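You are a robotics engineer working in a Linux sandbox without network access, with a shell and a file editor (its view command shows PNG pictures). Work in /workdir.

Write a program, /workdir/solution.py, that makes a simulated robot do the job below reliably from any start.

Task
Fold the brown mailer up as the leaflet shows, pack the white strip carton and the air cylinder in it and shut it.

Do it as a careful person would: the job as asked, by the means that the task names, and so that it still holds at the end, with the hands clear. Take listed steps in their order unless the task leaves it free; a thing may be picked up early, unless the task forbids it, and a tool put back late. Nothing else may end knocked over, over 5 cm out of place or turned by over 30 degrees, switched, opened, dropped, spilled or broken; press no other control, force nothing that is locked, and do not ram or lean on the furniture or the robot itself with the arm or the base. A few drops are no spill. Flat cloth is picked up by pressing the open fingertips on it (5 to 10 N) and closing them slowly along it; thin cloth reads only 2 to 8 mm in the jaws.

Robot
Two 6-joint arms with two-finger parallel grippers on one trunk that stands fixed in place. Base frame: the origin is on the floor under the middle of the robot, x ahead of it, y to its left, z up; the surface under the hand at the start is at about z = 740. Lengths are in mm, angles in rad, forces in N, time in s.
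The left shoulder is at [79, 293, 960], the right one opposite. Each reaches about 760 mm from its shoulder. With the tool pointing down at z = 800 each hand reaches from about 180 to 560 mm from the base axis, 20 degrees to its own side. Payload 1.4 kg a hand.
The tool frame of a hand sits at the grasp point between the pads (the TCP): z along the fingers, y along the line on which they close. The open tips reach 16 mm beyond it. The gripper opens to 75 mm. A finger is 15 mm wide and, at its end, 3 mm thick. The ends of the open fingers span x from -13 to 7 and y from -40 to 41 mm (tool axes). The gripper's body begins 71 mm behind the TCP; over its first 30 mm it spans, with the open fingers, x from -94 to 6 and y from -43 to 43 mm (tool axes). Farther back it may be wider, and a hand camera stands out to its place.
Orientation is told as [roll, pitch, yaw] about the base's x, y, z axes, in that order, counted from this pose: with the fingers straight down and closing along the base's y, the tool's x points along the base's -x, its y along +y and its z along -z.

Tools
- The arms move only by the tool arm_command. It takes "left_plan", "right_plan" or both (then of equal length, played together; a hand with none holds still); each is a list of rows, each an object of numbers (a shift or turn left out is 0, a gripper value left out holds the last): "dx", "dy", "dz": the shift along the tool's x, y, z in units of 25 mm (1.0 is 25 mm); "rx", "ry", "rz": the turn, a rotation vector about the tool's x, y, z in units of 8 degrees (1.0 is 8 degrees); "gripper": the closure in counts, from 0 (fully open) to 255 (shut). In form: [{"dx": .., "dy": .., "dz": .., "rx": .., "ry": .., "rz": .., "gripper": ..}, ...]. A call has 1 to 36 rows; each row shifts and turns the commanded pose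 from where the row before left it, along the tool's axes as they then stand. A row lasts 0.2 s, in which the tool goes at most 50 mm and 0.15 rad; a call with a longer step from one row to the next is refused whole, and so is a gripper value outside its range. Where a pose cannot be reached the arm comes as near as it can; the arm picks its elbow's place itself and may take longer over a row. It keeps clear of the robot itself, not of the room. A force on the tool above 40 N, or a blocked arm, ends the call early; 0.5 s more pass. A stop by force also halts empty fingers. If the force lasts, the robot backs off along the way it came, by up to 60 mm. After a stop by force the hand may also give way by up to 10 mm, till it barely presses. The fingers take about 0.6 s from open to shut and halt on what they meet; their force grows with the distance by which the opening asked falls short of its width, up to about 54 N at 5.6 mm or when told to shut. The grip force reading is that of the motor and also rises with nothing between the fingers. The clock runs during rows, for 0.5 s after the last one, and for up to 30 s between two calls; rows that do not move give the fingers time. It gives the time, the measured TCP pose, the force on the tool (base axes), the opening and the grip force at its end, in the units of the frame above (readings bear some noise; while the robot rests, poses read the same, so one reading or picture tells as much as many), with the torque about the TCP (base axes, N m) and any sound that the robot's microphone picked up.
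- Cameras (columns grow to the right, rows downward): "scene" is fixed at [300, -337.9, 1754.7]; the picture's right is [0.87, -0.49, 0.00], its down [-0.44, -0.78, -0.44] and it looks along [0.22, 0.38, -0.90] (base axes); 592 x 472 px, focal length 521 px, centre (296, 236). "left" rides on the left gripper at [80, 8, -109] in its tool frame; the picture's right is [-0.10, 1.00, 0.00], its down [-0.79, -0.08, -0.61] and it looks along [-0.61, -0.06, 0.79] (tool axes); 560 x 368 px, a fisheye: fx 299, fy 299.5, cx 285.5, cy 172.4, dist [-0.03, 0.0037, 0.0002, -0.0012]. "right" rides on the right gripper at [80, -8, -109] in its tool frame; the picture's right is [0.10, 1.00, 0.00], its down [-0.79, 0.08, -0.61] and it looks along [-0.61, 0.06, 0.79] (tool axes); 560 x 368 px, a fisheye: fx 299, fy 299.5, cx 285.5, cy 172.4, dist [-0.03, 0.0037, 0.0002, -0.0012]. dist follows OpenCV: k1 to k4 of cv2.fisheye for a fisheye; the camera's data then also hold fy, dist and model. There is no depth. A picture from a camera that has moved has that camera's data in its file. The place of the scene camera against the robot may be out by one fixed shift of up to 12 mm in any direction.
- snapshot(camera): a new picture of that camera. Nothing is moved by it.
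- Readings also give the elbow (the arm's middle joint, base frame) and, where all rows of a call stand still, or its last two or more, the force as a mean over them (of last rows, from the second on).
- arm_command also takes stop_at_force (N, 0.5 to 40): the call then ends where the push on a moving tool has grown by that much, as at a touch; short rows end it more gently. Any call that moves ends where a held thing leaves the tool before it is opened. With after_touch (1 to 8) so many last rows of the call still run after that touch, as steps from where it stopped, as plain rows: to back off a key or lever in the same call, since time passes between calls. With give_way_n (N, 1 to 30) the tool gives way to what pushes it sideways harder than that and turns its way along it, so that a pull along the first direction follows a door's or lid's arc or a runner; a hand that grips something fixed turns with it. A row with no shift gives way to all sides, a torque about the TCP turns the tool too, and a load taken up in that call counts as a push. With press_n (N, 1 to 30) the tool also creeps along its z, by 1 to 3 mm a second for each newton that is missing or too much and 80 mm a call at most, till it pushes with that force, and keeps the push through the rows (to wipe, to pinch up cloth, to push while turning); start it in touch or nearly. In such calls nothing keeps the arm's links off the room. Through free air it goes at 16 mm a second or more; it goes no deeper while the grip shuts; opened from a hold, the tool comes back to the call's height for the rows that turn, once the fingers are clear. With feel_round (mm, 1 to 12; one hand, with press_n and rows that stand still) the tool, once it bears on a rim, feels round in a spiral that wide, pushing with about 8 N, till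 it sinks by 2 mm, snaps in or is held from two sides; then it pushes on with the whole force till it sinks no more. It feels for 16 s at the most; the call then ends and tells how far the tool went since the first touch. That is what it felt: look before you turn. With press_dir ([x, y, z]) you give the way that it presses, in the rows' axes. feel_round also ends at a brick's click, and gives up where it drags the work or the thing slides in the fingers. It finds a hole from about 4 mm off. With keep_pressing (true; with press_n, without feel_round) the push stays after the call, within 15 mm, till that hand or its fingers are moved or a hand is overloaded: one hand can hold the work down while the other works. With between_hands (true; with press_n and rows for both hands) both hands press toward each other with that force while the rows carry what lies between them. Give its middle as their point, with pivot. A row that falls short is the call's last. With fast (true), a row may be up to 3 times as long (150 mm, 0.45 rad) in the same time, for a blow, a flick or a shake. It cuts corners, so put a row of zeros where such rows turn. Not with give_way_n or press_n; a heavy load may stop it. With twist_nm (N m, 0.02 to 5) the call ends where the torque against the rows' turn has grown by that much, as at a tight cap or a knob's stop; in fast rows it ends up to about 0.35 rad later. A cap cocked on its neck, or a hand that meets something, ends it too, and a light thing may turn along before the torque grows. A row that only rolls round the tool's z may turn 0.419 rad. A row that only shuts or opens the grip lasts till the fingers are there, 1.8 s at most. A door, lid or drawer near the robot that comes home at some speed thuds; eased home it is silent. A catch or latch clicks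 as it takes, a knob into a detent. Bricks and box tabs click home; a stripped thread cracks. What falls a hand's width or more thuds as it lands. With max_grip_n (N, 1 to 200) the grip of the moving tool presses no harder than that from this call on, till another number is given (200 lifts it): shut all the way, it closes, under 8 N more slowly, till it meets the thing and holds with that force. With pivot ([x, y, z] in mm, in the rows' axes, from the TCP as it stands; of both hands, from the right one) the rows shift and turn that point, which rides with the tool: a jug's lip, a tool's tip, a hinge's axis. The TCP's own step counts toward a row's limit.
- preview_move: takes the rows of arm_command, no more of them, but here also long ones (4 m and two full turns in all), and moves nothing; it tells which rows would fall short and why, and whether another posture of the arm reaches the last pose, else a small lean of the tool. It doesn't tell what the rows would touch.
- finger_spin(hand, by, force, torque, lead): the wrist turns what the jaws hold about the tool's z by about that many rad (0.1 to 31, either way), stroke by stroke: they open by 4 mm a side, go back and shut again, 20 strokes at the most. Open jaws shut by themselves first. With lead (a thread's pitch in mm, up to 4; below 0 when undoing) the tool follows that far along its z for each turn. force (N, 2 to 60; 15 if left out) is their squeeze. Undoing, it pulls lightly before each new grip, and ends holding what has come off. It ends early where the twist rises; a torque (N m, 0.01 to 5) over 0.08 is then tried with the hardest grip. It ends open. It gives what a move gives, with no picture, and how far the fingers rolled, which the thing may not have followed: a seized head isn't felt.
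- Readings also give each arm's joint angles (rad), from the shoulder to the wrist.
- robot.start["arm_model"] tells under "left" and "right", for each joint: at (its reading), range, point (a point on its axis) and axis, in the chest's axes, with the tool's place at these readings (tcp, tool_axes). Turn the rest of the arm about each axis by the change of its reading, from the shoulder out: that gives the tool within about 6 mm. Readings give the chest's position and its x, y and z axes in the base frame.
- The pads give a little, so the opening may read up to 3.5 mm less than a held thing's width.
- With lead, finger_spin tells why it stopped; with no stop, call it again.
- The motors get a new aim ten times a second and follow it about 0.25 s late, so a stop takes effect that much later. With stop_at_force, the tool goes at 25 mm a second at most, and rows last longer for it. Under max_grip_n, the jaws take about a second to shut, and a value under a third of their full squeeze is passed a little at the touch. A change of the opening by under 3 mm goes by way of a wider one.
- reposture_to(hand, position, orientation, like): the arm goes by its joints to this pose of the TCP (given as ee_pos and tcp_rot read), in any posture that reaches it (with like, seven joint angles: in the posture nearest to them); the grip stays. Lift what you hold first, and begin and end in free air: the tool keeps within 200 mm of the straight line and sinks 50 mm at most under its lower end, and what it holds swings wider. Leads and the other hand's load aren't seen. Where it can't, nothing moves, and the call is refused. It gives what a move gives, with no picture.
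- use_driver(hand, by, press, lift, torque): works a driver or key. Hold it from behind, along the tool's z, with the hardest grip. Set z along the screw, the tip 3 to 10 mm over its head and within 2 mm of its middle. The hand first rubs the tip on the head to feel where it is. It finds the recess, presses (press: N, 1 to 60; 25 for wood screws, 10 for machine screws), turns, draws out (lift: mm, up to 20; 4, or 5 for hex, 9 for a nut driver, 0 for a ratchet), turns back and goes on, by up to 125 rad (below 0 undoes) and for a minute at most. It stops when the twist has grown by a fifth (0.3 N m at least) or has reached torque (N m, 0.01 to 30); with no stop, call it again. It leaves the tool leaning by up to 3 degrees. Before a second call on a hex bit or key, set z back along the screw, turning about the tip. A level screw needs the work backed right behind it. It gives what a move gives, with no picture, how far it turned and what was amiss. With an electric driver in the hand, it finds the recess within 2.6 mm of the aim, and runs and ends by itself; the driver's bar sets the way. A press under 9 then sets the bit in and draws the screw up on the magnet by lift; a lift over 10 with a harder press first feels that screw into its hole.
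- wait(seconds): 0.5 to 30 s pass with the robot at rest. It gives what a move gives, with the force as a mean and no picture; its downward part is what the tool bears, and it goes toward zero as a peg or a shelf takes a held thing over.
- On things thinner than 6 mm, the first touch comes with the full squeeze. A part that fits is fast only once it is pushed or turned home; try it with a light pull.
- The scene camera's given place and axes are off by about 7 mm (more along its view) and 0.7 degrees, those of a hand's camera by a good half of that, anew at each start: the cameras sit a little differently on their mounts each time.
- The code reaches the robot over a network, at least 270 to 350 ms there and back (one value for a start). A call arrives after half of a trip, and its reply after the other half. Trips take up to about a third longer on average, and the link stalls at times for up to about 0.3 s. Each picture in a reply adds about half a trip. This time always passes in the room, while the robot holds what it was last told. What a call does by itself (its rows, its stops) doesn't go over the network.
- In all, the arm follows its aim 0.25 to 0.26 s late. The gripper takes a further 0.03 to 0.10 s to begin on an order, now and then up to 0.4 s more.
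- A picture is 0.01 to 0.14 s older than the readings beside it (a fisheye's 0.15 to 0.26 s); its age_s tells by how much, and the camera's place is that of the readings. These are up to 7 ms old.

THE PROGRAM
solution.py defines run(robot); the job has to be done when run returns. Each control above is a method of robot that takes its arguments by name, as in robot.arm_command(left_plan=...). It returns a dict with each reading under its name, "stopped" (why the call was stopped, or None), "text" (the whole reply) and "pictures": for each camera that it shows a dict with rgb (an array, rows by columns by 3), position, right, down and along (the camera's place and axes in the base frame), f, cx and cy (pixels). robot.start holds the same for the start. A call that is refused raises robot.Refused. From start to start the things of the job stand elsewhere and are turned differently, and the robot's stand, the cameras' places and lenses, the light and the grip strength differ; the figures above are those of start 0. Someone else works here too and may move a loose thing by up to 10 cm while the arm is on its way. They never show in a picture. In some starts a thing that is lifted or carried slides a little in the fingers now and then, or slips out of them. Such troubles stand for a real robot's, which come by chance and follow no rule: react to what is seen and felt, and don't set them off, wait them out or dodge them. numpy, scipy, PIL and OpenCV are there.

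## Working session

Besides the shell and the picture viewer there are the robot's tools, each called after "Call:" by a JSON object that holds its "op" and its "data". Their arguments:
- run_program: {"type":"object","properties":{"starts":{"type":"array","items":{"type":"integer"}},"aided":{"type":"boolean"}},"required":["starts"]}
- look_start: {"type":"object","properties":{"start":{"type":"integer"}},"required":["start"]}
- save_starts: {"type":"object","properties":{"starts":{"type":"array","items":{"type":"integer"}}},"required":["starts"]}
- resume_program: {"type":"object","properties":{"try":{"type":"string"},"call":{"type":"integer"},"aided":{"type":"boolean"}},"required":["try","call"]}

Start 0 reads:
time_s: 0.0
left_ee_pos: [354.8, 173.5, 951.5]
left_tcp_rot: [0.003, 0.0, -0.002]
left_force: [-0.7, -0.1, 0.7]
left_moment: [0.01, -0.01, -0.02]
left_width: 74.7
left_grasp_force: 0.1
left_joint angles: [0.36, 0.349, 0.0, 1.525, 1.267, 1.574, 0.358]
left_elbow: [162.8, 262.9, 1209.4]
right_ee_pos: [268.9, -457.7, 949.7]
right_tcp_rot: [-0.002, 0.004, -0.002]
right_force: [-0.1, -0.3, 0.2]
right_moment: [0.0, 0.02, 0.0]
right_width: 75.1
right_grasp_force: 0.1
right_joint angles: [-0.557, 0.108, 0.0, 1.831, 1.204, 1.574, -0.555]
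right_elbow: [99.1, -328.9, 1223.4]
chest position: [0.2, -0.0, 960.1]
chest axes: [[1.0, 0.0, 0.0], [0.0, 1.0, 0.0], [0.0, 0.0, 1.0]]
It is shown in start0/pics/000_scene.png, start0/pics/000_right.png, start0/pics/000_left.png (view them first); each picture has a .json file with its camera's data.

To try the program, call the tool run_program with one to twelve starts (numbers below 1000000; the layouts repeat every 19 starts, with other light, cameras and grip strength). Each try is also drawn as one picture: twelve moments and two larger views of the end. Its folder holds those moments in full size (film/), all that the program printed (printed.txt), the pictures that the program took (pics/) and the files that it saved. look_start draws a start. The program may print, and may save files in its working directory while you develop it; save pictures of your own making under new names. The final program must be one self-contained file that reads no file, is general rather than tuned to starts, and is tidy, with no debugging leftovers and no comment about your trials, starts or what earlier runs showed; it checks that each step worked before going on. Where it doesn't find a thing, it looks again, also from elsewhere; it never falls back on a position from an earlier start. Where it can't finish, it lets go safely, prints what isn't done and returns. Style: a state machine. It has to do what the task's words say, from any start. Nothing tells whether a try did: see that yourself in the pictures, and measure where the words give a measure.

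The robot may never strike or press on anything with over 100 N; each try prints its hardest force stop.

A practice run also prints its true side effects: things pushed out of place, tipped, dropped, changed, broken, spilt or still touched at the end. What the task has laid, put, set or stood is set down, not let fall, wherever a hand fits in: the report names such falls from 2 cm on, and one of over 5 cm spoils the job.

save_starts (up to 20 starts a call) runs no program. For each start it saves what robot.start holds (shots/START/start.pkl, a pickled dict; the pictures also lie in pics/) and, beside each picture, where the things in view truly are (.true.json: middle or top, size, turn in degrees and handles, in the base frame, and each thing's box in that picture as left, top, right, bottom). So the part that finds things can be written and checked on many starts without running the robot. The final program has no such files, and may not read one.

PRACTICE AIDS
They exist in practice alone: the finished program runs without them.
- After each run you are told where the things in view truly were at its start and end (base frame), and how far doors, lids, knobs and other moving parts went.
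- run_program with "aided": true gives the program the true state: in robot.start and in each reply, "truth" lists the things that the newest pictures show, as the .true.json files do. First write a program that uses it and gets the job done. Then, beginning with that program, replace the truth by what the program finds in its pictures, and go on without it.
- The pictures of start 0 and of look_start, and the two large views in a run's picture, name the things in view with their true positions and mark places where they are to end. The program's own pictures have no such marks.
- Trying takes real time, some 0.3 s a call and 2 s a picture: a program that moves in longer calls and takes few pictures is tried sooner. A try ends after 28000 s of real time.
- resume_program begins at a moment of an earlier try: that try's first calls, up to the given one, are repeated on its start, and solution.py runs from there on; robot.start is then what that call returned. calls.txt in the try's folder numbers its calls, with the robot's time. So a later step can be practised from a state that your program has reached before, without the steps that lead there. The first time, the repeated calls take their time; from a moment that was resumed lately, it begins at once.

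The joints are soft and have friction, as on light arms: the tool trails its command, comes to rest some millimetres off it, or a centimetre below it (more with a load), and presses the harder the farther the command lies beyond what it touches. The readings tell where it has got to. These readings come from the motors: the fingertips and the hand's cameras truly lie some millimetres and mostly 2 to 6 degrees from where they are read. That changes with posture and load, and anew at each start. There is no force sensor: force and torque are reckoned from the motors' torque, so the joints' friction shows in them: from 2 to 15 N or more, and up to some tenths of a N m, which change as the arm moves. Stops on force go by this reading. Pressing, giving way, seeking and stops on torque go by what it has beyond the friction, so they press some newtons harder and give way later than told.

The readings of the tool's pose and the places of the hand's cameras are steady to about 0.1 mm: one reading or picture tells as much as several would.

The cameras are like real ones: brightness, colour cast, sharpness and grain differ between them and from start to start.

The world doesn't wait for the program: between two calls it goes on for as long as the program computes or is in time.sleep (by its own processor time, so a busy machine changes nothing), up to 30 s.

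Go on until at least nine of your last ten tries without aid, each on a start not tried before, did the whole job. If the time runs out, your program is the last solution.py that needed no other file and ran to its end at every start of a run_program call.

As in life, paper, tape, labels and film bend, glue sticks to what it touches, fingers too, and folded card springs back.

```bash
cd /workdir; ls -laR . | head -50; cat start0/pics/*.json; nproc; free -g
```

```text
.:
total 16
drwxr-xr-x  4 agent agent 4096 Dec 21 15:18 .
drwxr-xr-x 22 root  root  4096 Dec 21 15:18 ..
drwxr-xr-x  2 agent agent 4096 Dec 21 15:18 pics
drwxr-xr-x  3 agent agent 4096 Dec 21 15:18 start0

./pics:
total 8
drwxr-xr-x 2 agent agent 4096 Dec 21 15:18 .
drwxr-xr-x 4 agent agent 4096 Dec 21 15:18 ..

./start0:
total 12
drwxr-xr-x 3 agent agent 4096 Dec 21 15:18 .
drwxr-xr-x 4 agent agent 4096 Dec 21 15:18 ..
drwxr-xr-x 2 agent agent 4096 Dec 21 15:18 pics

./start0/pics:
total 972
drwxr-xr-x 2 agent agent   4096 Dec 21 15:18 .
drwxr-xr-x 3 agent agent   4096 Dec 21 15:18 ..
-rw-r--r-- 1 agent agent    268 Jan  1  1970 000_left.json
-rw-r--r-- 1 agent agent 268171 Jan  1  1970 000_left.png
-rw-r--r-- 1 agent agent    272 Jan  1  1970 000_right.json
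-rw-r--r-- 1 agent agent 294158 Jan  1  1970 000_right.png
-rw-r--r-- 1 agent agent    193 Jan  1  1970 000_scene.json
-rw-r--r-- 1 agent agent 409318 Jan  1  1970 000_scene.png
{"position": [274.2, 180.8, 1061.5], "right": [0.0978, 0.9952, 0.0046], "down": [0.786, -0.08, 0.613], "along": [0.6105, -0.0563, -0.7901], "f": 299.0, "cx": 285.5, "cy": 172.4, "fy": 299.5, "dist": [-0.03, 0.0037, 0.0002, -0.0012], "model": "fisheye", "age_s": 0.223}{"position": [189.7, -466.0, 1060.8], "right": [-0.0972, 0.9953, -0.0005], "down": [0.7885, 0.0774, 0.6102], "along": [0.6074, 0.059, -0.7922], "f": 299.0, "cx": 285.5, "cy": 172.4, "fy": 299.5, "dist": [-0.03, 0.0037, 0.0002, -0.0012], "model": "fisheye", "age_s": 0.183}{"position": [300.0, -337.9, 1754.7], "right": [0.871, -0.4912, 0.0], "down": [-0.4411, -0.7822, -0.44], "along": [0.2162, 0.3833, -0.898], "f": 520.8, "cx": 296.0, "cy": 236.0, "age_s": 0.054}2
               total        used        free      shared  buff/cache   available
Mem:               3           0           3           0           0           3
Swap:              0           0           0
```

View /workdir/start0/pics/000_scene.png

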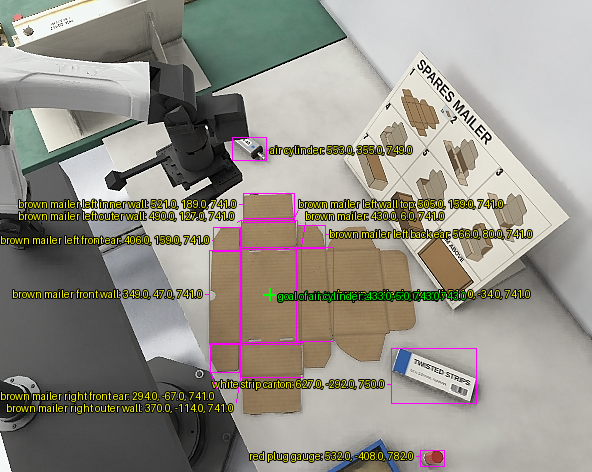

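View /workdir/start0/pics/000_right.png

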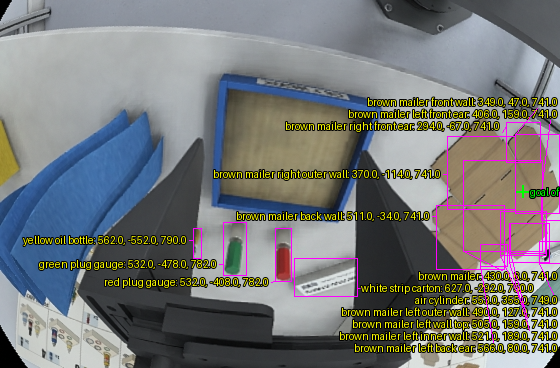

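View /workdir/start0/pics/000_left.png

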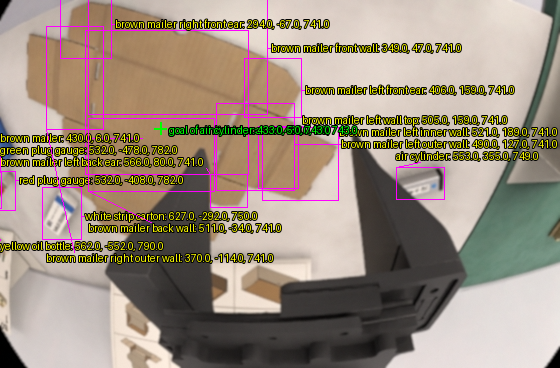

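Call:
{"op": "save_starts", "data": {"starts": [0,1,2,3,4,5,6,7,8,9,10,11,12,13,14,15,16,17,18]}}

```text
shots/0: start.pkl, pics/000_scene.true.json, pics/000_right.true.json, pics/000_left.true.json
shots/1: start.pkl, pics/000_scene.true.json, pics/000_right.true.json, pics/000_left.true.json
shots/2: start.pkl, pics/000_scene.true.json, pics/000_right.true.json, pics/000_left.true.json
shots/3: start.pkl, pics/000_scene.true.json, pics/000_right.true.json, pics/000_left.true.json
shots/4: start.pkl, pics/000_scene.true.json, pics/000_right.true.json, pics/000_left.true.json
shots/5: start.pkl, pics/000_scene.true.json, pics/000_right.true.json, pics/000_left.true.json
shots/6: start.pkl, pics/000_scene.true.json, pics/000_right.true.json, pics/000_left.true.json
shots/7: start.pkl, pics/000_scene.true.json, pics/000_right.true.json, pics/000_left.true.json
shots/8: start.pkl, pics/000_scene.true.json, pics/000_right.true.json, pics/000_left.true.json
shots/9: start.pkl, pics/000_scene.true.json, pics/000_right.true.json, pics/000_left.true.json
shots/10: start.pkl, pics/000_scene.true.json, pics/000_right.true.json, pics/000_left.true.json
shots/11: start.pkl, pics/000_scene.true.json, pics/000_right.true.json, pics/000_left.true.json
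shots/12: start.pkl, pics/000_scene.true.json, pics/000_right.true.json, pics/000_left.true.json
shots/13: start.pkl, pics/000_scene.true.json, pics/000_right.true.json, pics/000_left.true.json
shots/14: start.pkl, pics/000_scene.true.json, pics/000_right.true.json, pics/000_left.true.json
shots/15: start.pkl, pics/000_scene.true.json, pics/000_right.true.json, pics/000_left.true.json
shots/16: start.pkl, pics/000_scene.true.json, pics/000_right.true.json, pics/000_left.true.json
shots/17: start.pkl, pics/000_scene.true.json, pics/000_right.true.json, pics/000_left.true.json
shots/18: start.pkl, pics/000_scene.true.json, pics/000_right.true.json, pics/000_left.true.json
```

```bash
cd /workdir; ls shots/0 shots/0/pics; cat shots/0/pics/000_scene.true.json; echo; python3 -c "
import pickle
d=pickle.load(open('shots/0/start.pkl','rb'))
for k,v in d.items():
    if k=='pictures':
        for c,p in v.items(): print(c,{a:(b if a!='rgb' else b.shape) for a,b in p.items()})
    else: print(k,v)
"; python3 -V; pip list 2>/dev/null
```

```text
shots/0:
pics
start.pkl

shots/0/pics:
000_left.json
000_left.png
000_left.true.json
000_right.json
000_right.png
000_right.true.json
000_scene.json
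000_scene.png
000_scene.true.json
{"time_s": 0.0, "things": [{"name": "brown mailer", "centre": [430.0, 6.0, 741.0], "size": [206.0, 118.0, 3.0], "yaw": -116.0, "tilt": 0, "foot_top_z": [740.0, 743.0], "box": [240, 247, 301, 344]}, {"name": "white strip carton", "centre": [627.0, -292.0, 750.0], "size": [150.0, 45.0, 20.0], "yaw": -51.0, "tilt": 0, "foot_top_z": [740.0, 760.0], "box": [391, 348, 476, 403]}, {"name": "brown mailer inside", "top": [433.0, 5.0, 743.0], "size": [162.0, 91.0], "yaw": -116.0}, {"name": "air cylinder", "centre": [553.0, 355.0, 749.0], "size": [113.0, 32.0, 19.0], "yaw": -72.0, "tilt": 0, "foot_top_z": [740.0, 759.0], "box": [232, 137, 266, 160]}, {"name": "brown mailer left front ear", "centre": [406.0, 159.0, 741.0], "handles": [[419.0, 176.0, 741.0]], "moves": "turns", "axis": [0.9, -0.44, 0.0], "pivot": [392.0, 136.0, 741.0], "now": -0.0, "shut_open": [90.0, 0.0], "box": [213, 227, 240, 251]}, {"name": "brown mailer front wall", "centre": [349.0, 47.0, 741.0], "moves": "turns", "axis": [0.44, 0.9, 0.0], "pivot": [377.0, 33.0, 741.0], "now": 0.0, "shut_open": [90.0, 0.0], "box": [209, 250, 241, 344]}, {"name": "brown mailer left outer wall", "centre": [490.0, 127.0, 741.0], "moves": "turns", "axis": [0.9, -0.44, 0.0], "pivot": [476.0, 99.0, 741.0], "now": -0.0, "shut_open": [90.0, 0.0], "box": [241, 220, 297, 249]}, {"name": "brown mailer left wall top", "centre": [505.0, 159.0, 741.0], "moves": "turns", "axis": [0.9, -0.44, 0.0], "pivot": [504.0, 155.0, 741.0], "now": 0.0, "shut_open": [90.0, 0.0], "box": [243, 218, 294, 222]}, {"name": "brown mailer left inner wall", "centre": [521.0, 189.0, 741.0], "handles": [[531.0, 210.0, 741.0]], "moves": "turns", "axis": [0.9, -0.44, 0.0], "pivot": [507.0, 161.0, 741.0], "now": 0.0, "shut_open": [90.0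, 0.0], "box": [243, 193, 294, 220]}, {"name": "brown mailer left back ear", "centre": [566.0, 80.0, 741.0], "handles": [[571.0, 100.0, 741.0]], "moves": "turns", "axis": [0.9, -0.44, 0.0], "pivot": [556.0, 55.0, 741.0], "now": 0.0, "shut_open": [90.0, 0.0], "box": [297, 225, 325, 248]}, {"name": "green plug gauge", "centre": [532.0, -478.0, 782.0], "size": [21.0, 21.0, 85.0], "yaw": -90.0, "tilt": 0, "foot_top_z": [740.0, 825.0]}, {"name": "red plug gauge", "centre": [532.0, -408.0, 782.0], "size": [22.0, 22.0, 85.0], "yaw": -90.0, "tilt": 0, "foot_top_z": [740.0, 825.0], "box": [420, 450, 444, 466]}, {"name": "brown mailer right front ear", "centre": [294.0, -67.0, 741.0], "handles": [[288.0, -87.0, 741.0]], "moves": "turns", "axis": [-0.9, 0.44, 0.0], "pivot": [304.0, -42.0, 741.0], "now": -0.0, "shut_open": [90.0, 0.0], "box": [210, 343, 239, 372]}, {"name": "brown mailer back wall", "centre": [511.0, -34.0, 741.0], "moves": "turns", "axis": [-0.44, -0.9, 0.0], "pivot": [483.0, -20.0, 741.0], "now": -0.0, "shut_open": [90.0, 0.0], "box": [296, 247, 333, 341]}, {"name": "yellow oil bottle", "centre": [562.0, -552.0, 790.0], "size": [30.0, 30.0, 100.0], "yaw": -90.0, "tilt": 0, "foot_top_z": [740.0, 840.0]}, {"name": "brown mailer right outer wall", "centre": [370.0, -114.0, 741.0], "moves": "turns", "axis": [-0.9, 0.44, 0.0], "pivot": [384.0, -86.0, 741.0], "now": -0.0, "shut_open": [90.0, 0.0], "box": [240, 342, 303, 377]}]}
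stopped None
text time_s: 0.0
left_ee_pos: [354.8, 173.5, 951.5]
left_tcp_rot: [0.003, 0.0, -0.002]
left_force: [-0.7, -0.1, 0.7]
left_moment: [0.01, -0.01, -0.02]
left_width: 74.7
left_grasp_force: 0.1
left_joint angles: [0.36, 0.349, 0.0, 1.525, 1.267, 1.574, 0.358]
left_elbow: [162.8, 262.9, 1209.4]
right_ee_pos: [268.9, -457.7, 949.7]
right_tcp_rot: [-0.002, 0.004, -0.002]
right_force: [-0.1, -0.3, 0.2]
right_moment: [0.0, 0.02, 0.0]
right_width: 75.1
right_grasp_force: 0.1
right_joint angles: [-0.557, 0.108, 0.0, 1.831, 1.204, 1.574, -0.555]
right_elbow: [99.1, -328.9, 1223.4]
chest position: [0.2, -0.0, 960.1]
chest axes: [[1.0, 0.0, 0.0], [0.0, 1.0, 0.0], [0.0, 0.0, 1.0]]
time_s 0.0
left_ee_pos [354.8, 173.5, 951.5]
left_tcp_rot [0.003, 0.0, -0.002]
left_force [-0.7, -0.1, 0.7]
left_moment [0.01, -0.01, -0.02]
left_width 74.7
left_grasp_force 0.1
left_joint angles [0.36, 0.349, 0.0, 1.525, 1.267, 1.574, 0.358]
left_elbow [162.8, 262.9, 1209.4]
right_ee_pos [268.9, -457.7, 949.7]
right_tcp_rot [-0.002, 0.004, -0.002]
right_force [-0.1, -0.3, 0.2]
right_moment [0.0, 0.02, 0.0]
right_width 75.1
right_grasp_force 0.1
right_joint angles [-0.557, 0.108, 0.0, 1.831, 1.204, 1.574, -0.555]
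right_elbow [99.1, -328.9, 1223.4]
chest position [0.2, -0.0, 960.1]
chest axes [[1.0, 0.0, 0.0], [0.0, 1.0, 0.0], [0.0, 0.0, 1.0]]
scene {'position': array([ 300. , -337.9, 1754.7]), 'right': array([ 0.871 , -0.4912,  0.    ]), 'down': array([-0.4411, -0.7822, -0.44  ]), 'along': array([ 0.2162,  0.3833, -0.898 ]), 'f': 520.8, 'cx': 296.0, 'cy': 236.0, 'age_s': 0.054, 'rgb': (472, 592, 3)}
right {'position': array([ 189.7, -466. , 1060.8]), 'right': array([-9.720e-02,  9.953e-01, -5.000e-04]), 'down': array([0.7885, 0.0774, 0.6102]), 'along': array([ 0.6074,  0.059 , -0.7922]), 'f': 299.0, 'cx': 285.5, 'cy': 172.4, 'fy': 299.5, 'dist': array([-0.03  ,  0.0037,  0.0002, -0.0012]), 'model': 'fisheye', 'age_s': 0.183, 'rgb': (368, 560, 3)}
left {'position': array([ 274.2,  180.8, 1061.5]), 'right': array([0.0978, 0.9952, 0.0046]), 'down': array([ 0.786, -0.08 ,  0.613]), 'along': array([ 0.6105, -0.0563, -0.7901]), 'f': 299.0, 'cx': 285.5, 'cy': 172.4, 'fy': 299.5, 'dist': array([-0.03  ,  0.0037,  0.0002, -0.0012]), 'model': 'fisheye', 'age_s': 0.223, 'rgb': (368, 560, 3)}
arm_model {'left': {'at': [0.35901, 0.34924, 0.0, 1.52577, 1.26781, 1.57446, 0.35797], 'range': [[-2.58309, 3.01942], [-1.53589, 2.05949], [0.0, 0.0], [0.03491, 3.05433], [-1.53589, 1.53589], [0.03491, 3.10669], [-2.05949, 2.05949]], 'point': [[60.0, 300.0, -40.9], [78.7, 293.0, 0.0], [78.7, 293.0, 0.0], [163.3, 261.2, 248.1], [399.0, 172.8, 231.9], [435.9, 159.0, 157.8], [398.9, 173.0, 122.6]], 'axis': [[0.0, 0.0, -1.0], [0.3513, 0.9363, 0.0], [0.0, 0.0, 0.0], [0.3513, 0.9363, 0.0], [0.3513, 0.9363, 0.0], [0.9363, -0.3513, -0.0013], [0.0, -0.0039, 1.0]], 'slides': [False, False, False, False, False, False, False], 'tcp': [354.9, 173.5, -8.4], 'tool_axes': [[-1.0, 0.001, 0.0], [0.001, 1.0, 0.0039], [0.0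, 0.0039, -1.0]]}, 'right': {'at': [-0.55589, 0.10873, 0.0, 1.83068, 1.20515, 1.57394, -0.55484], 'range': [[-2.58309, 3.01942], [-1.53589, 2.05949], [0.0, 0.0], [0.03491, 3.05433], [-1.53589, 1.53589], [0.03491, 3.10669], [-2.05949, 2.05949]], 'point': [[60.0, -300.0, -40.9], [77.0, -310.5, 0.0], [77.0, -310.5, 0.0], [101.3, -325.6, 262.4], [313.8, -457.7, 230.2], [347.2, -478.4, 156.0], [313.5, -457.6, 120.9]], 'axis': [[0.0, 0.0, 1.0], [0.5277, 0.8494, 0.0], [0.0, 0.0, 0.0], [0.5277, 0.8494, 0.0], [0.5277, 0.8494, 0.0], [-0.8494, 0.5277, 0.0028], [-0.004, -0.0012, -1.0]], 'slides': [False, False, False, False, False, False, False], 'tcp': [269.0, -457.7, -10.0], 'tool_axes': [[-1.0, 0.0012, 0.004], [0.0012, 1.0, -0.0012], [-0.004, -0.0012, -1.0]]}}
Python 3.13.15
```

```bash
cd /workdir; python3 -c "
import cv2, numpy as np
ims=[cv2.imread(f'shots/{i}/pics/000_scene.png') for i in range(19)]
print([i.shape for i in ims])
for k in range(0,19,6):
    s=ims[k:k+6]
    s=[cv2.resize(a,(592,472)) for a in s]
    while len(s)<6: s.append(np.zeros_like(s[0]))
    cv2.imwrite(f'pics/m{k}.png',np.vstack([np.hstack(s[:3]),np.hstack(s[3:])]))
cv2.imwrite('pics/leaf.png',cv2.resize(ims[0][40:320,340:580],None,fx=4,fy=4,interpolation=cv2.INTER_CUBIC))
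cv2.imwrite('pics/blank.png',cv2.resize(ims[0][180:430,190:440],None,fx=4,fy=4,interpolation=cv2.INTER_CUBIC))
"; python3 -c "import cv2, scipy, numpy; print(cv2.__version__, scipy.__version__, numpy.__version__)"; python3 -c "import matplotlib"; which gcc g++
```

```text
[(472, 592, 3), (472, 592, 3), (472, 592, 3), (472, 592, 3), (472, 592, 3), (472, 592, 3), (472, 592, 3), (472, 592, 3), (472, 592, 3), (472, 592, 3), (472, 592, 3), (472, 592, 3), (472, 592, 3), (472, 592, 3), (472, 592, 3), (472, 592, 3), (472, 592, 3), (472, 592, 3), (472, 592, 3)]
4.12.0 1.16.1 2.3.5Traceback (most recent call last):
  File "<string>", line 1, in <module>
    import matplotlib
ModuleNotFoundError: No module named 'matplotlib'
which: no gcc in (/usr/local/sbin:/usr/local/bin:/usr/sbin:/usr/bin:/sbin:/bin)
which: no g++ in (/usr/local/sbin:/usr/local/bin:/usr/sbin:/usr/bin:/sbin:/bin)
```

View /workdir/pics/m0.png

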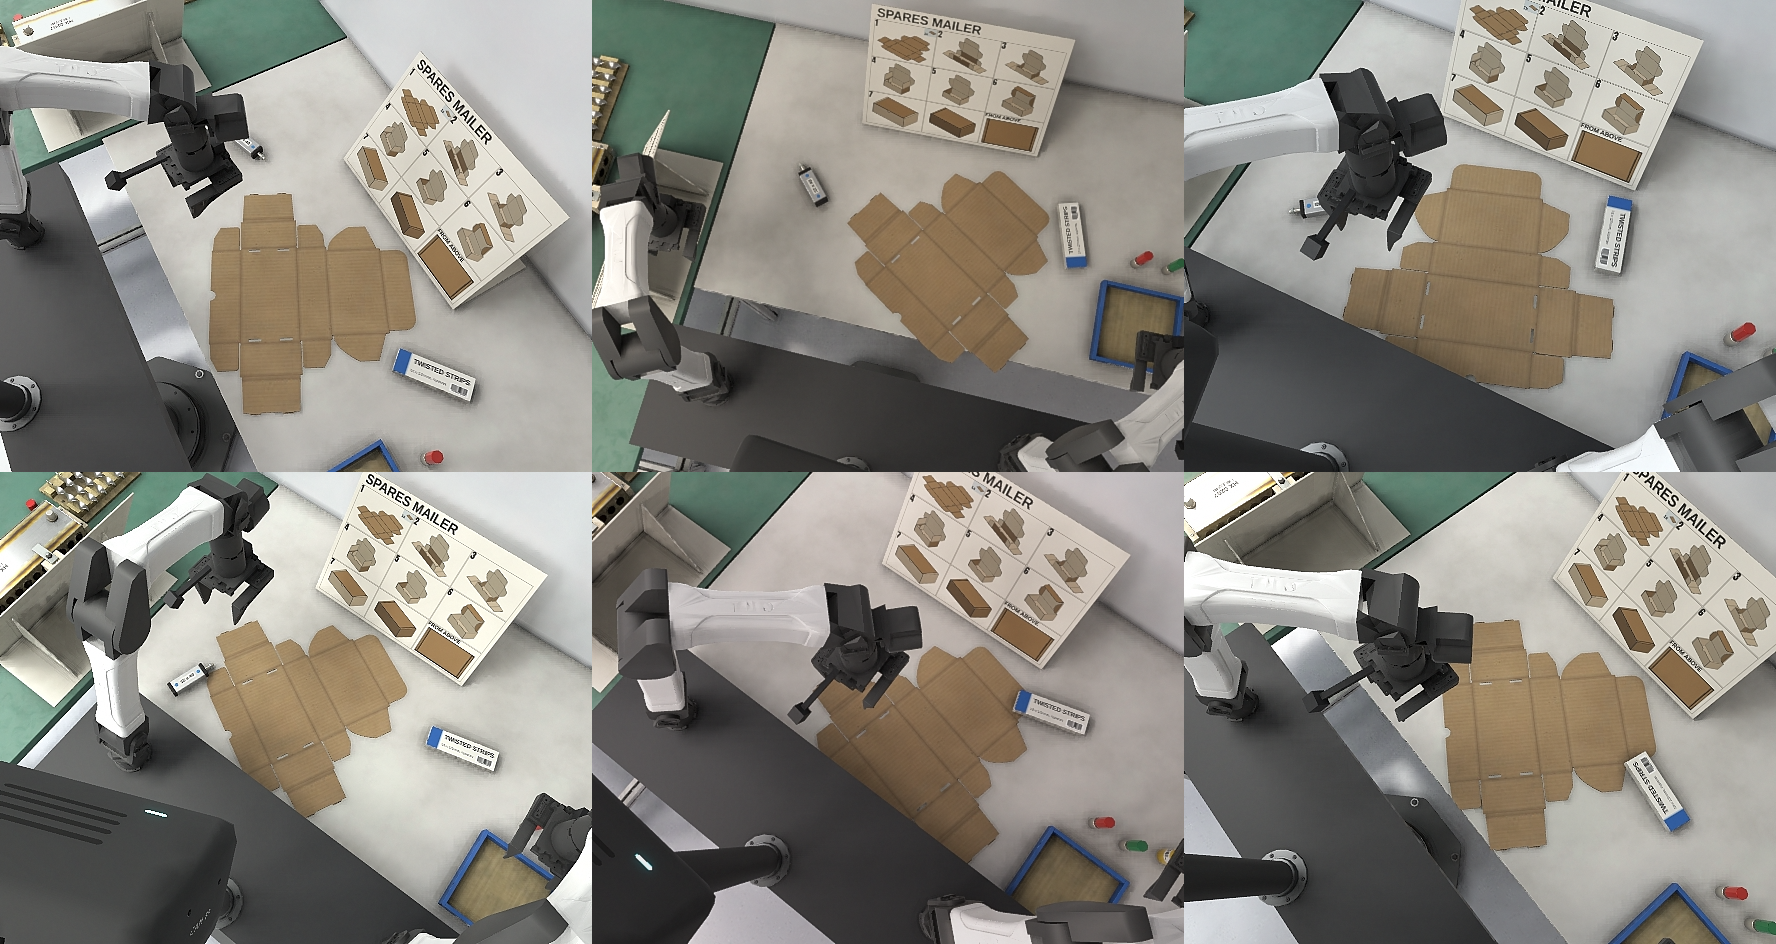

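View /workdir/pics/leaf.png

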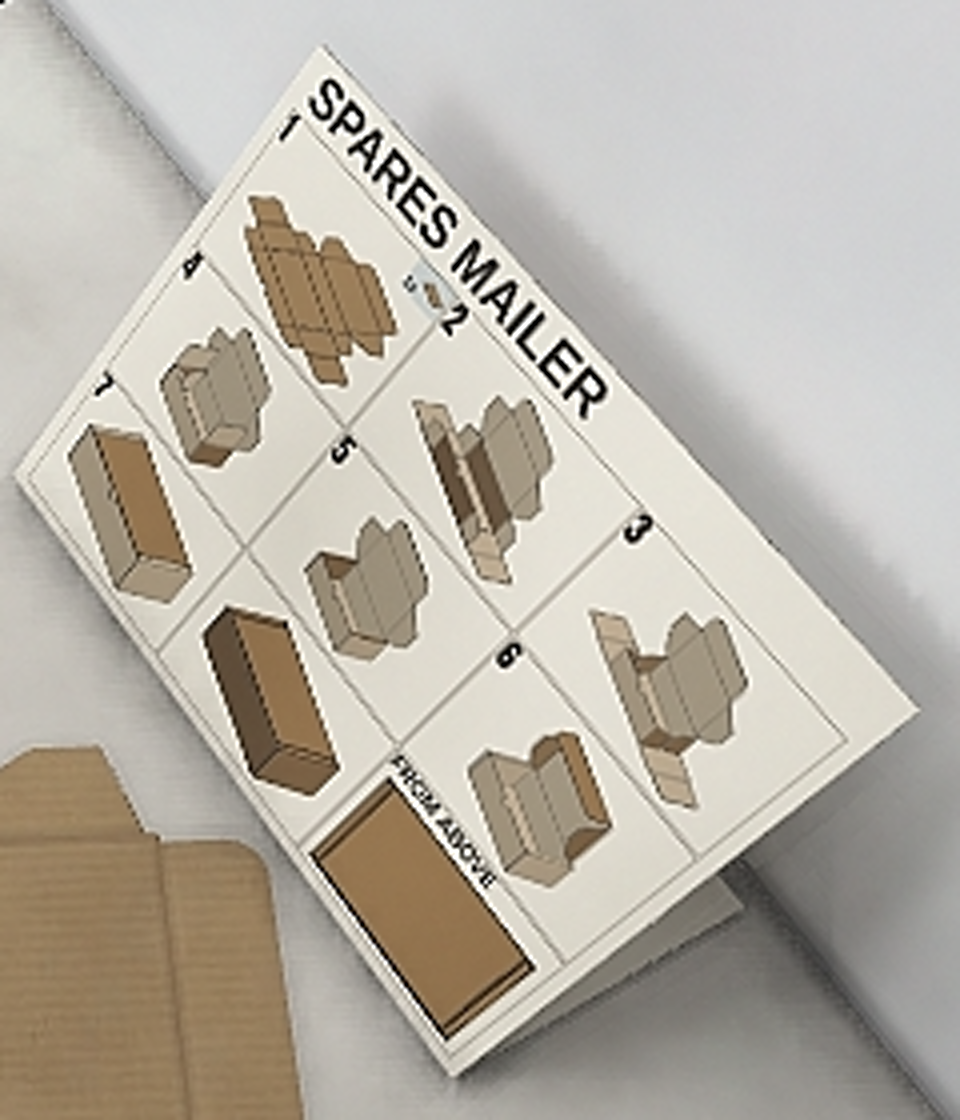

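View /workdir/pics/blank.png

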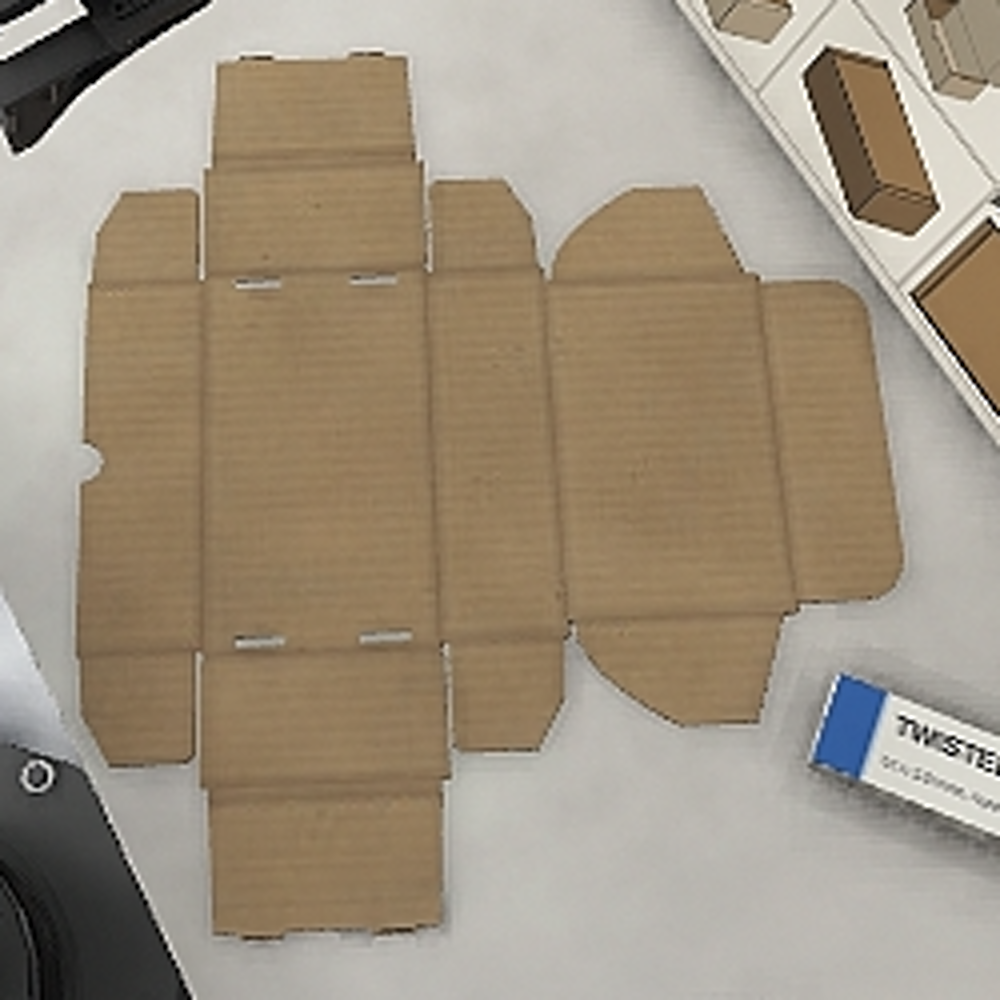

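View /workdir/pics/m6.png

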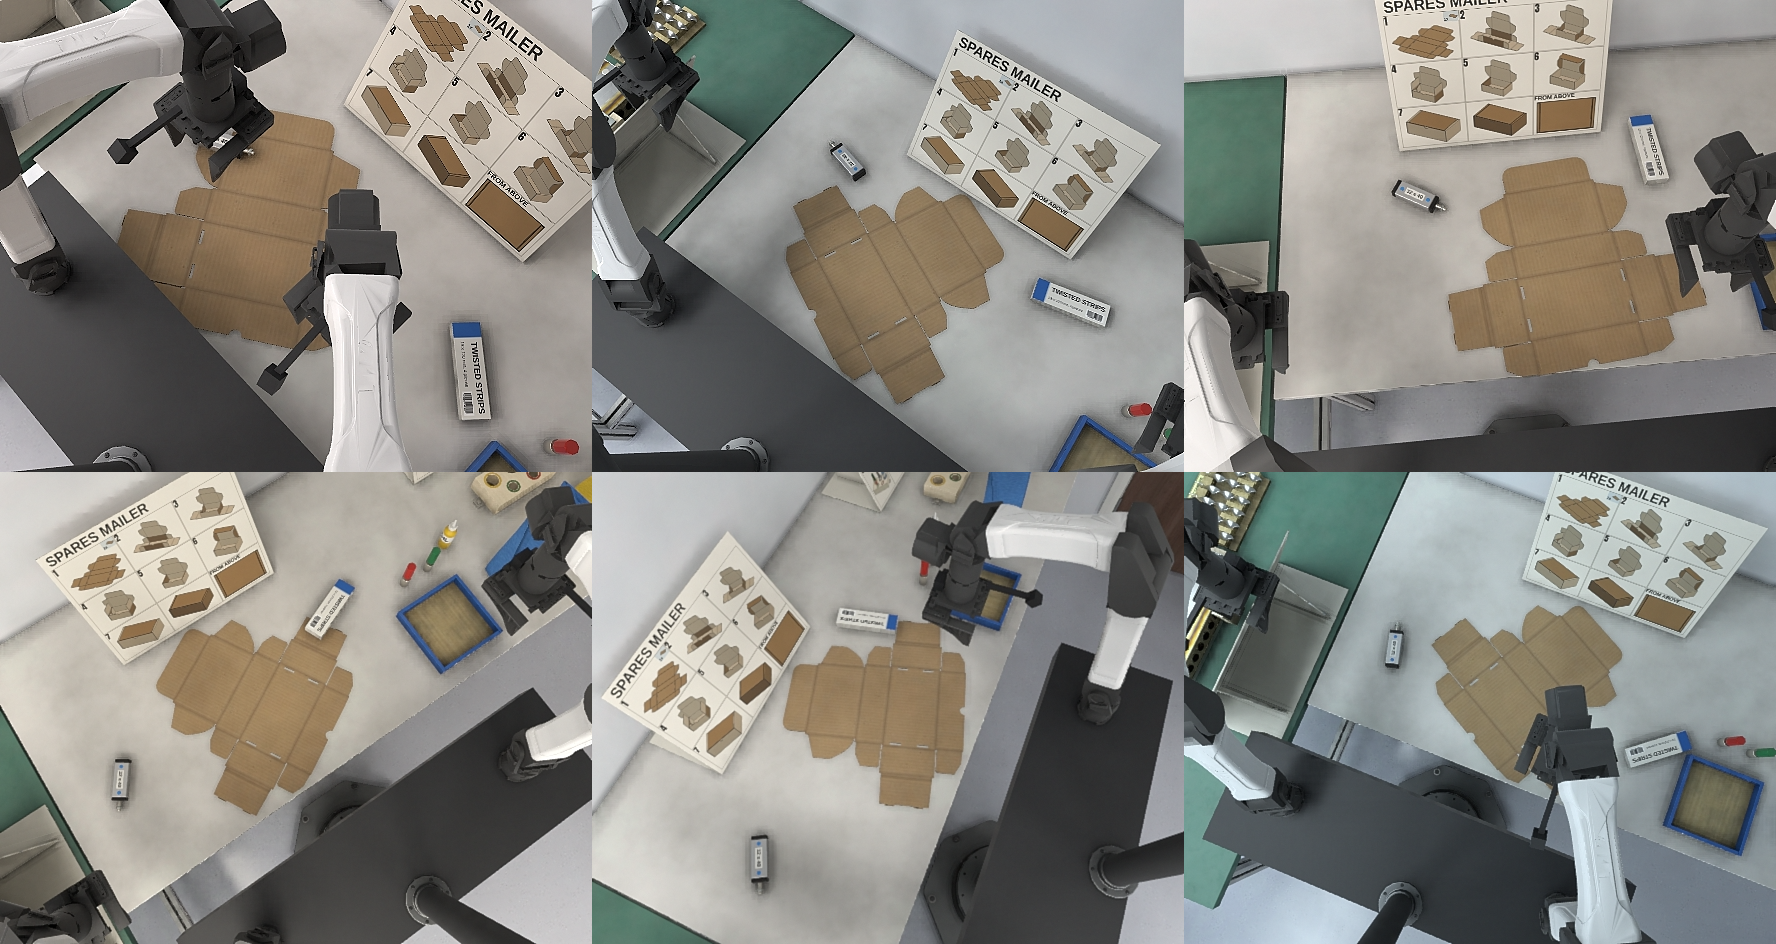

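View /workdir/pics/m12.png

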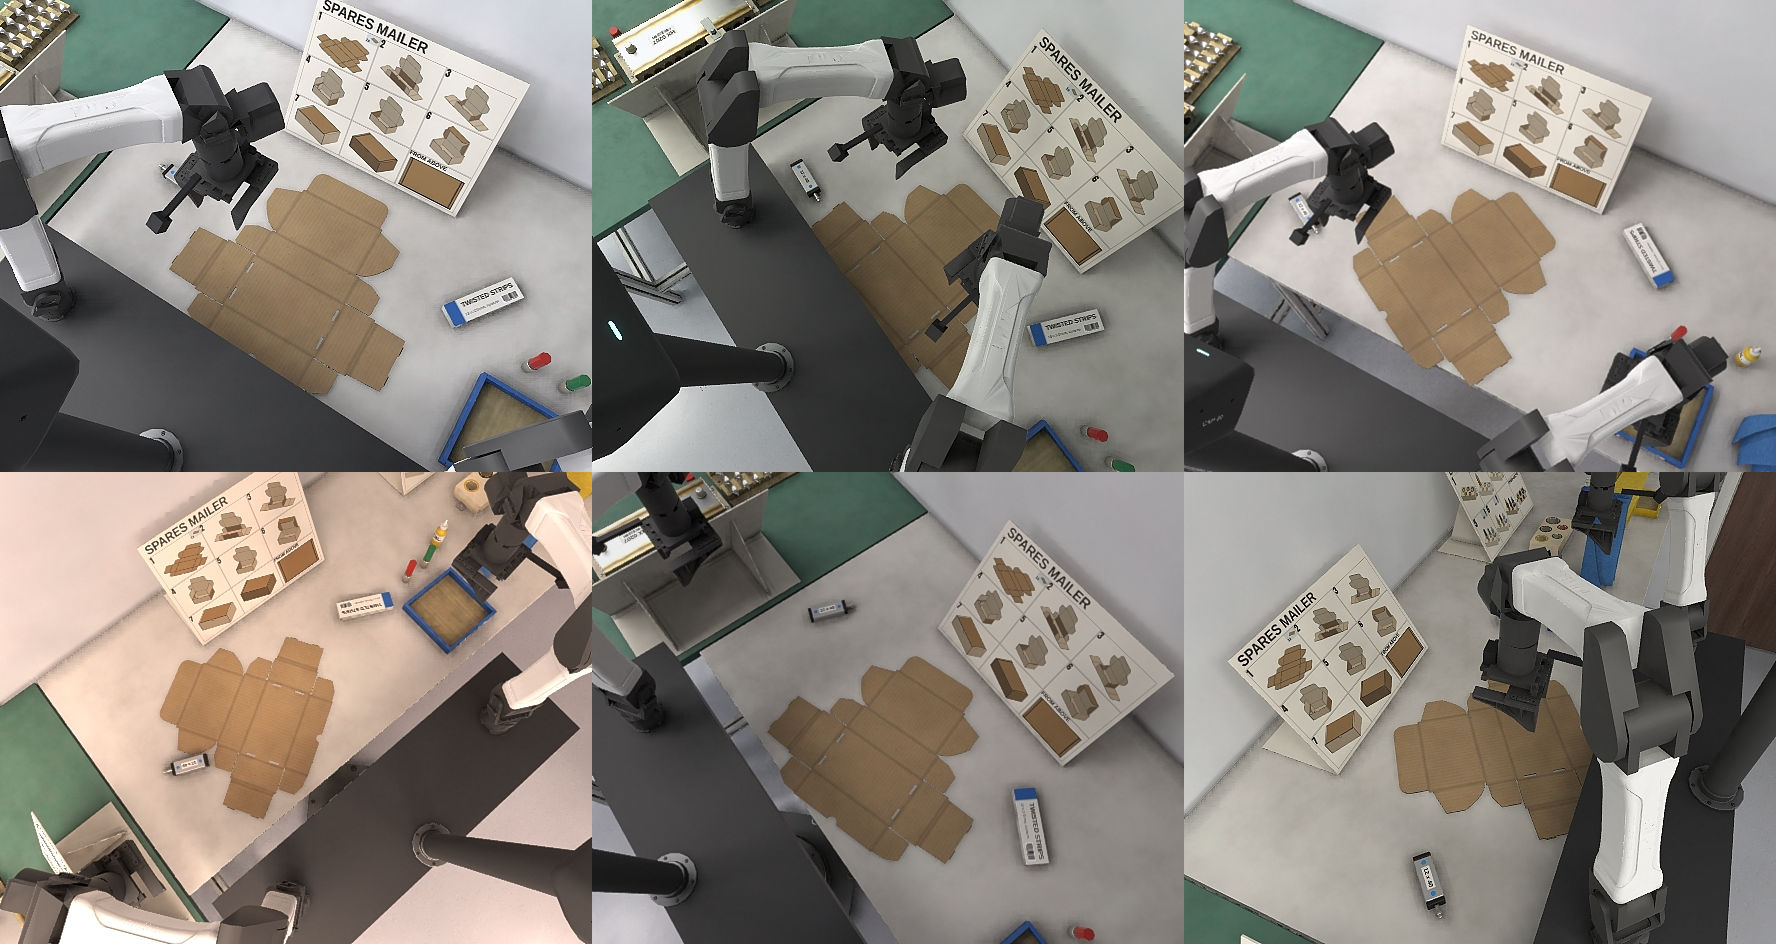

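```bash
cd /workdir; python3 -c "
import json,pickle
names=set()
for i in range(19):
    T={}
    for c in ['scene','left','right']:
        for t in json.load(open(f'shots/{i}/pics/000_{c}.true.json'))['things']: T[t['name']]=t
    names|=set(T)
    d=pickle.load(open(f'shots/{i}/start.pkl','rb'))
    s=f'{i:2d} '
    for n in ['brown mailer','white strip carton','air cylinder']:
        t=T.get(n)
        s+= (f\"{t['centre']} {t['size']} {t['yaw']} | \" if t else 'none | ').replace('.0','')
    print(s, d['left_ee_pos'],d['right_ee_pos'],d['chest position'], d['pictures']['scene']['position'])
print(names)
"
```

```text
 0 [430, 6, 741] [206, 118, 3] -116 | [627, -292, 750] [150, 45, 20] -51 | [553, 355, 749] [113, 32, 19] -72 |  [354.8, 173.5, 951.5] [268.9, -457.7, 949.7] [0.2, -0.0, 960.1] [ 300.  -337.9 1754.7]
 1 [396, -80, 741] [206, 118, 3] -123 | [562, -358, 750] [150, 45, 20] 16 | [551, 249, 749] [113, 32, 19] 42 |  [283.7, 429.5, 950.5] [235.7, -495.7, 983.5] [-0.1, -0.0, 960.0] [  96.   -50.1 2160.3]
 2 [296, -91, 741] [206, 118, 3] -73 | [532, -256, 750] [150, 45, 20] -169 | [354, 269, 749] [113, 32, 19] 126 |  [264.5, 65.4, 980.4] [292.0, -562.1, 951.5] [-0.1, -0.1, 959.9] [  29.1 -217.9 1754.5]
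 3 [325, 156, 741] [206, 118, 3] -118 | [496, -216, 750] [150, 45, 20] -76 | [275, 361, 751] [113, 32, 19] -19 |  [376.0, 327.7, 950.0] [304.1, -388.4, 948.3] [0.0, -0.1, 960.2] [  62.6  -88.4 1789.3]
 4 [255, -80, 742] [206, 118, 3] -103 | [517, -266, 752] [150, 45, 20] -74 | [358, 289, 749] [113, 32, 19] -55 |  [268.4, 56.1, 951.2] [296.5, -557.4, 950.7] [0.1, -0.1, 959.9] [ 118.3 -147.3 1823.3]
 5 [429, -18, 742] [206, 118, 3] -124 | [568, -300, 752] [150, 45, 20] 80 | [364, 274, 749] [113, 32, 19] 88 |  [260.4, 81.5, 997.7] [255.9, -472.8, 987.1] [0.0, 0.1, 959.9] [ 215.  -206.2 1775.8]
 6 [302, 124, 742] [206, 118, 3] -57 | [429, -245, 750] [150, 45, 20] -133 | [419, 320, 752] [113, 32, 19] -64 |  [320.3, 231.6, 976.5] [267.1, -55.8, 950.9] [0.1, 0.1, 960.0] [ 155.4 -143.1 1759.8]
 7 [337, 41, 741] [206, 118, 3] -116 | [551, -316, 750] [150, 45, 20] -77 | [547, 252, 749] [113, 32, 19] 75 |  [323.6, 530.5, 955.0] [333.8, -521.6, 951.3] [-0.1, -0.0, 960.1] [ 118.7 -178.9 1819.6]
 8 [386, -60, 741] [206, 118, 3] -85 | [686, -251, 750] [150, 45, 20] -177 | [616, 219, 749] [113, 32, 19] -121 |  [276.0, 447.7, 948.1] [334.1, -212.6, 951.0] [0.0, -0.1, 959.9] [ 128.3  142.7 1754.7]
 9 [433, 15, 741] [206, 118, 3] -61 | [575, -217, 752] [150, 45, 20] 112 | [496, 403, 749] [113, 32, 19] 145 |  [245.9, 487.2, 950.1] [276.2, -442.4, 987.0] [0.1, -0.1, 960.0] [ 232.4  112.1 1829.2]
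10 [421, -210, 741] [206, 118, 3] -72 | [613, -381, 750] [150, 45, 20] 14 | [569, 239, 749] [113, 32, 19] 120 |  [304.5, 395.8, 1022.9] [348.5, -330.6, 951.0] [0.2, -0.0, 959.9] [ 293.6  244.7 1740.6]
11 [433, -60, 741] [206, 118, 3] -119 | [460, -418, 750] [150, 45, 20] 128 | [467, 251, 749] [113, 32, 19] 15 |  [361.4, 479.7, 972.2] [290.7, -164.8, 1017.6] [0.0, -0.1, 960.2] [ 272.9  -48.8 1840. ]
12 [295, -13, 741] [206, 118, 3] -88 | [498, -335, 750] [150, 45, 20] -36 | [407, 323, 749] [113, 32, 19] 85 |  [309.8, 120.3, 984.3] [319.9, -536.6, 950.3] [-0.1, -0.0, 959.9] [  37.7 -208.8 1784.8]
13 [237, -3, 741] [206, 118, 3] -84 | [483, -280, 750] [150, 45, 20] -22 | [222, 322, 749] [113, 32, 19] -94 |  [350.5, 182.3, 950.8] [311.1, -121.4, 951.1] [-0.1, -0.0, 959.9] [ 139.2 -140.6 1761. ]
14 [404, 7, 741] [206, 118, 3] -117 | [688, -392, 750] [150, 45, 20] 51 | [419, 340, 749] [113, 32, 19] -118 |  [361.7, 158.2, 950.7] [258.3, -464.3, 988.8] [-0.2, -0.1, 960.0] [  23.6 -312.2 2077.1]
15 [398, 80, 741] [206, 118, 3] -59 | [493, -311, 750] [150, 45, 20] 63 | [455, 320, 749] [113, 32, 19] 66 |  [241.9, 485.5, 1013.1] [279.0, -439.5, 994.5] [-0.1, -0.1, 959.8] [ 182.   172.  1808.1]
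16 [349, -28, 741] [206, 118, 3] -73 | [549, -312, 750] [150, 45, 20] -122 | [518, 346, 749] [113, 32, 19] -21 |  [264.9, 457.2, 999.4] [259.4, -468.4, 982.6] [0.1, -0.0, 960.2] [ 234.8 -259.8 1782.4]
17 [298, -78, 741] [206, 118, 3] -55 | [450, -396, 750] [150, 45, 20] 138 | [353, 300, 749] [113, 32, 19] 133 |  [268.7, 45.0, 976.0] [279.6, -574.7, 951.2] [-0.1, 0.1, 959.8] [ 152.3  547.3 1537.7]
18 [398, 30, 742] [206, 118, 3] -109 | [615, -351, 750] [150, 45, 20] -3 | [395, 284, 751] [113, 32, 19] 98 |  [308.1, 131.2, 951.7] [358.8, -165.5, 950.7] [0.0, -0.1, 960.0] [ 329.2   33.1 1763.2]
{'brown mailer front wall', 'brown mailer right inner wall', 'leaflet', 'brown mailer lid', 'brown mailer left back ear', 'brown mailer inside', 'brown mailer left inner wall', 'brown mailer right front ear', 'white strip carton', 'brown mailer left wall top', 'air cylinder', 'brown mailer right wall top', 'brown mailer', 'brown mailer right lid wing', 'yellow oil bottle', 'brown mailer right outer wall', 'brown mailer back wall', 'brown mailer left outer wall', 'tabbed strip', 'green plug gauge', 'brown mailer right back ear', 'brown mailer left front ear', 'brown mailer left lid wing', 'red plug gauge'}
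```

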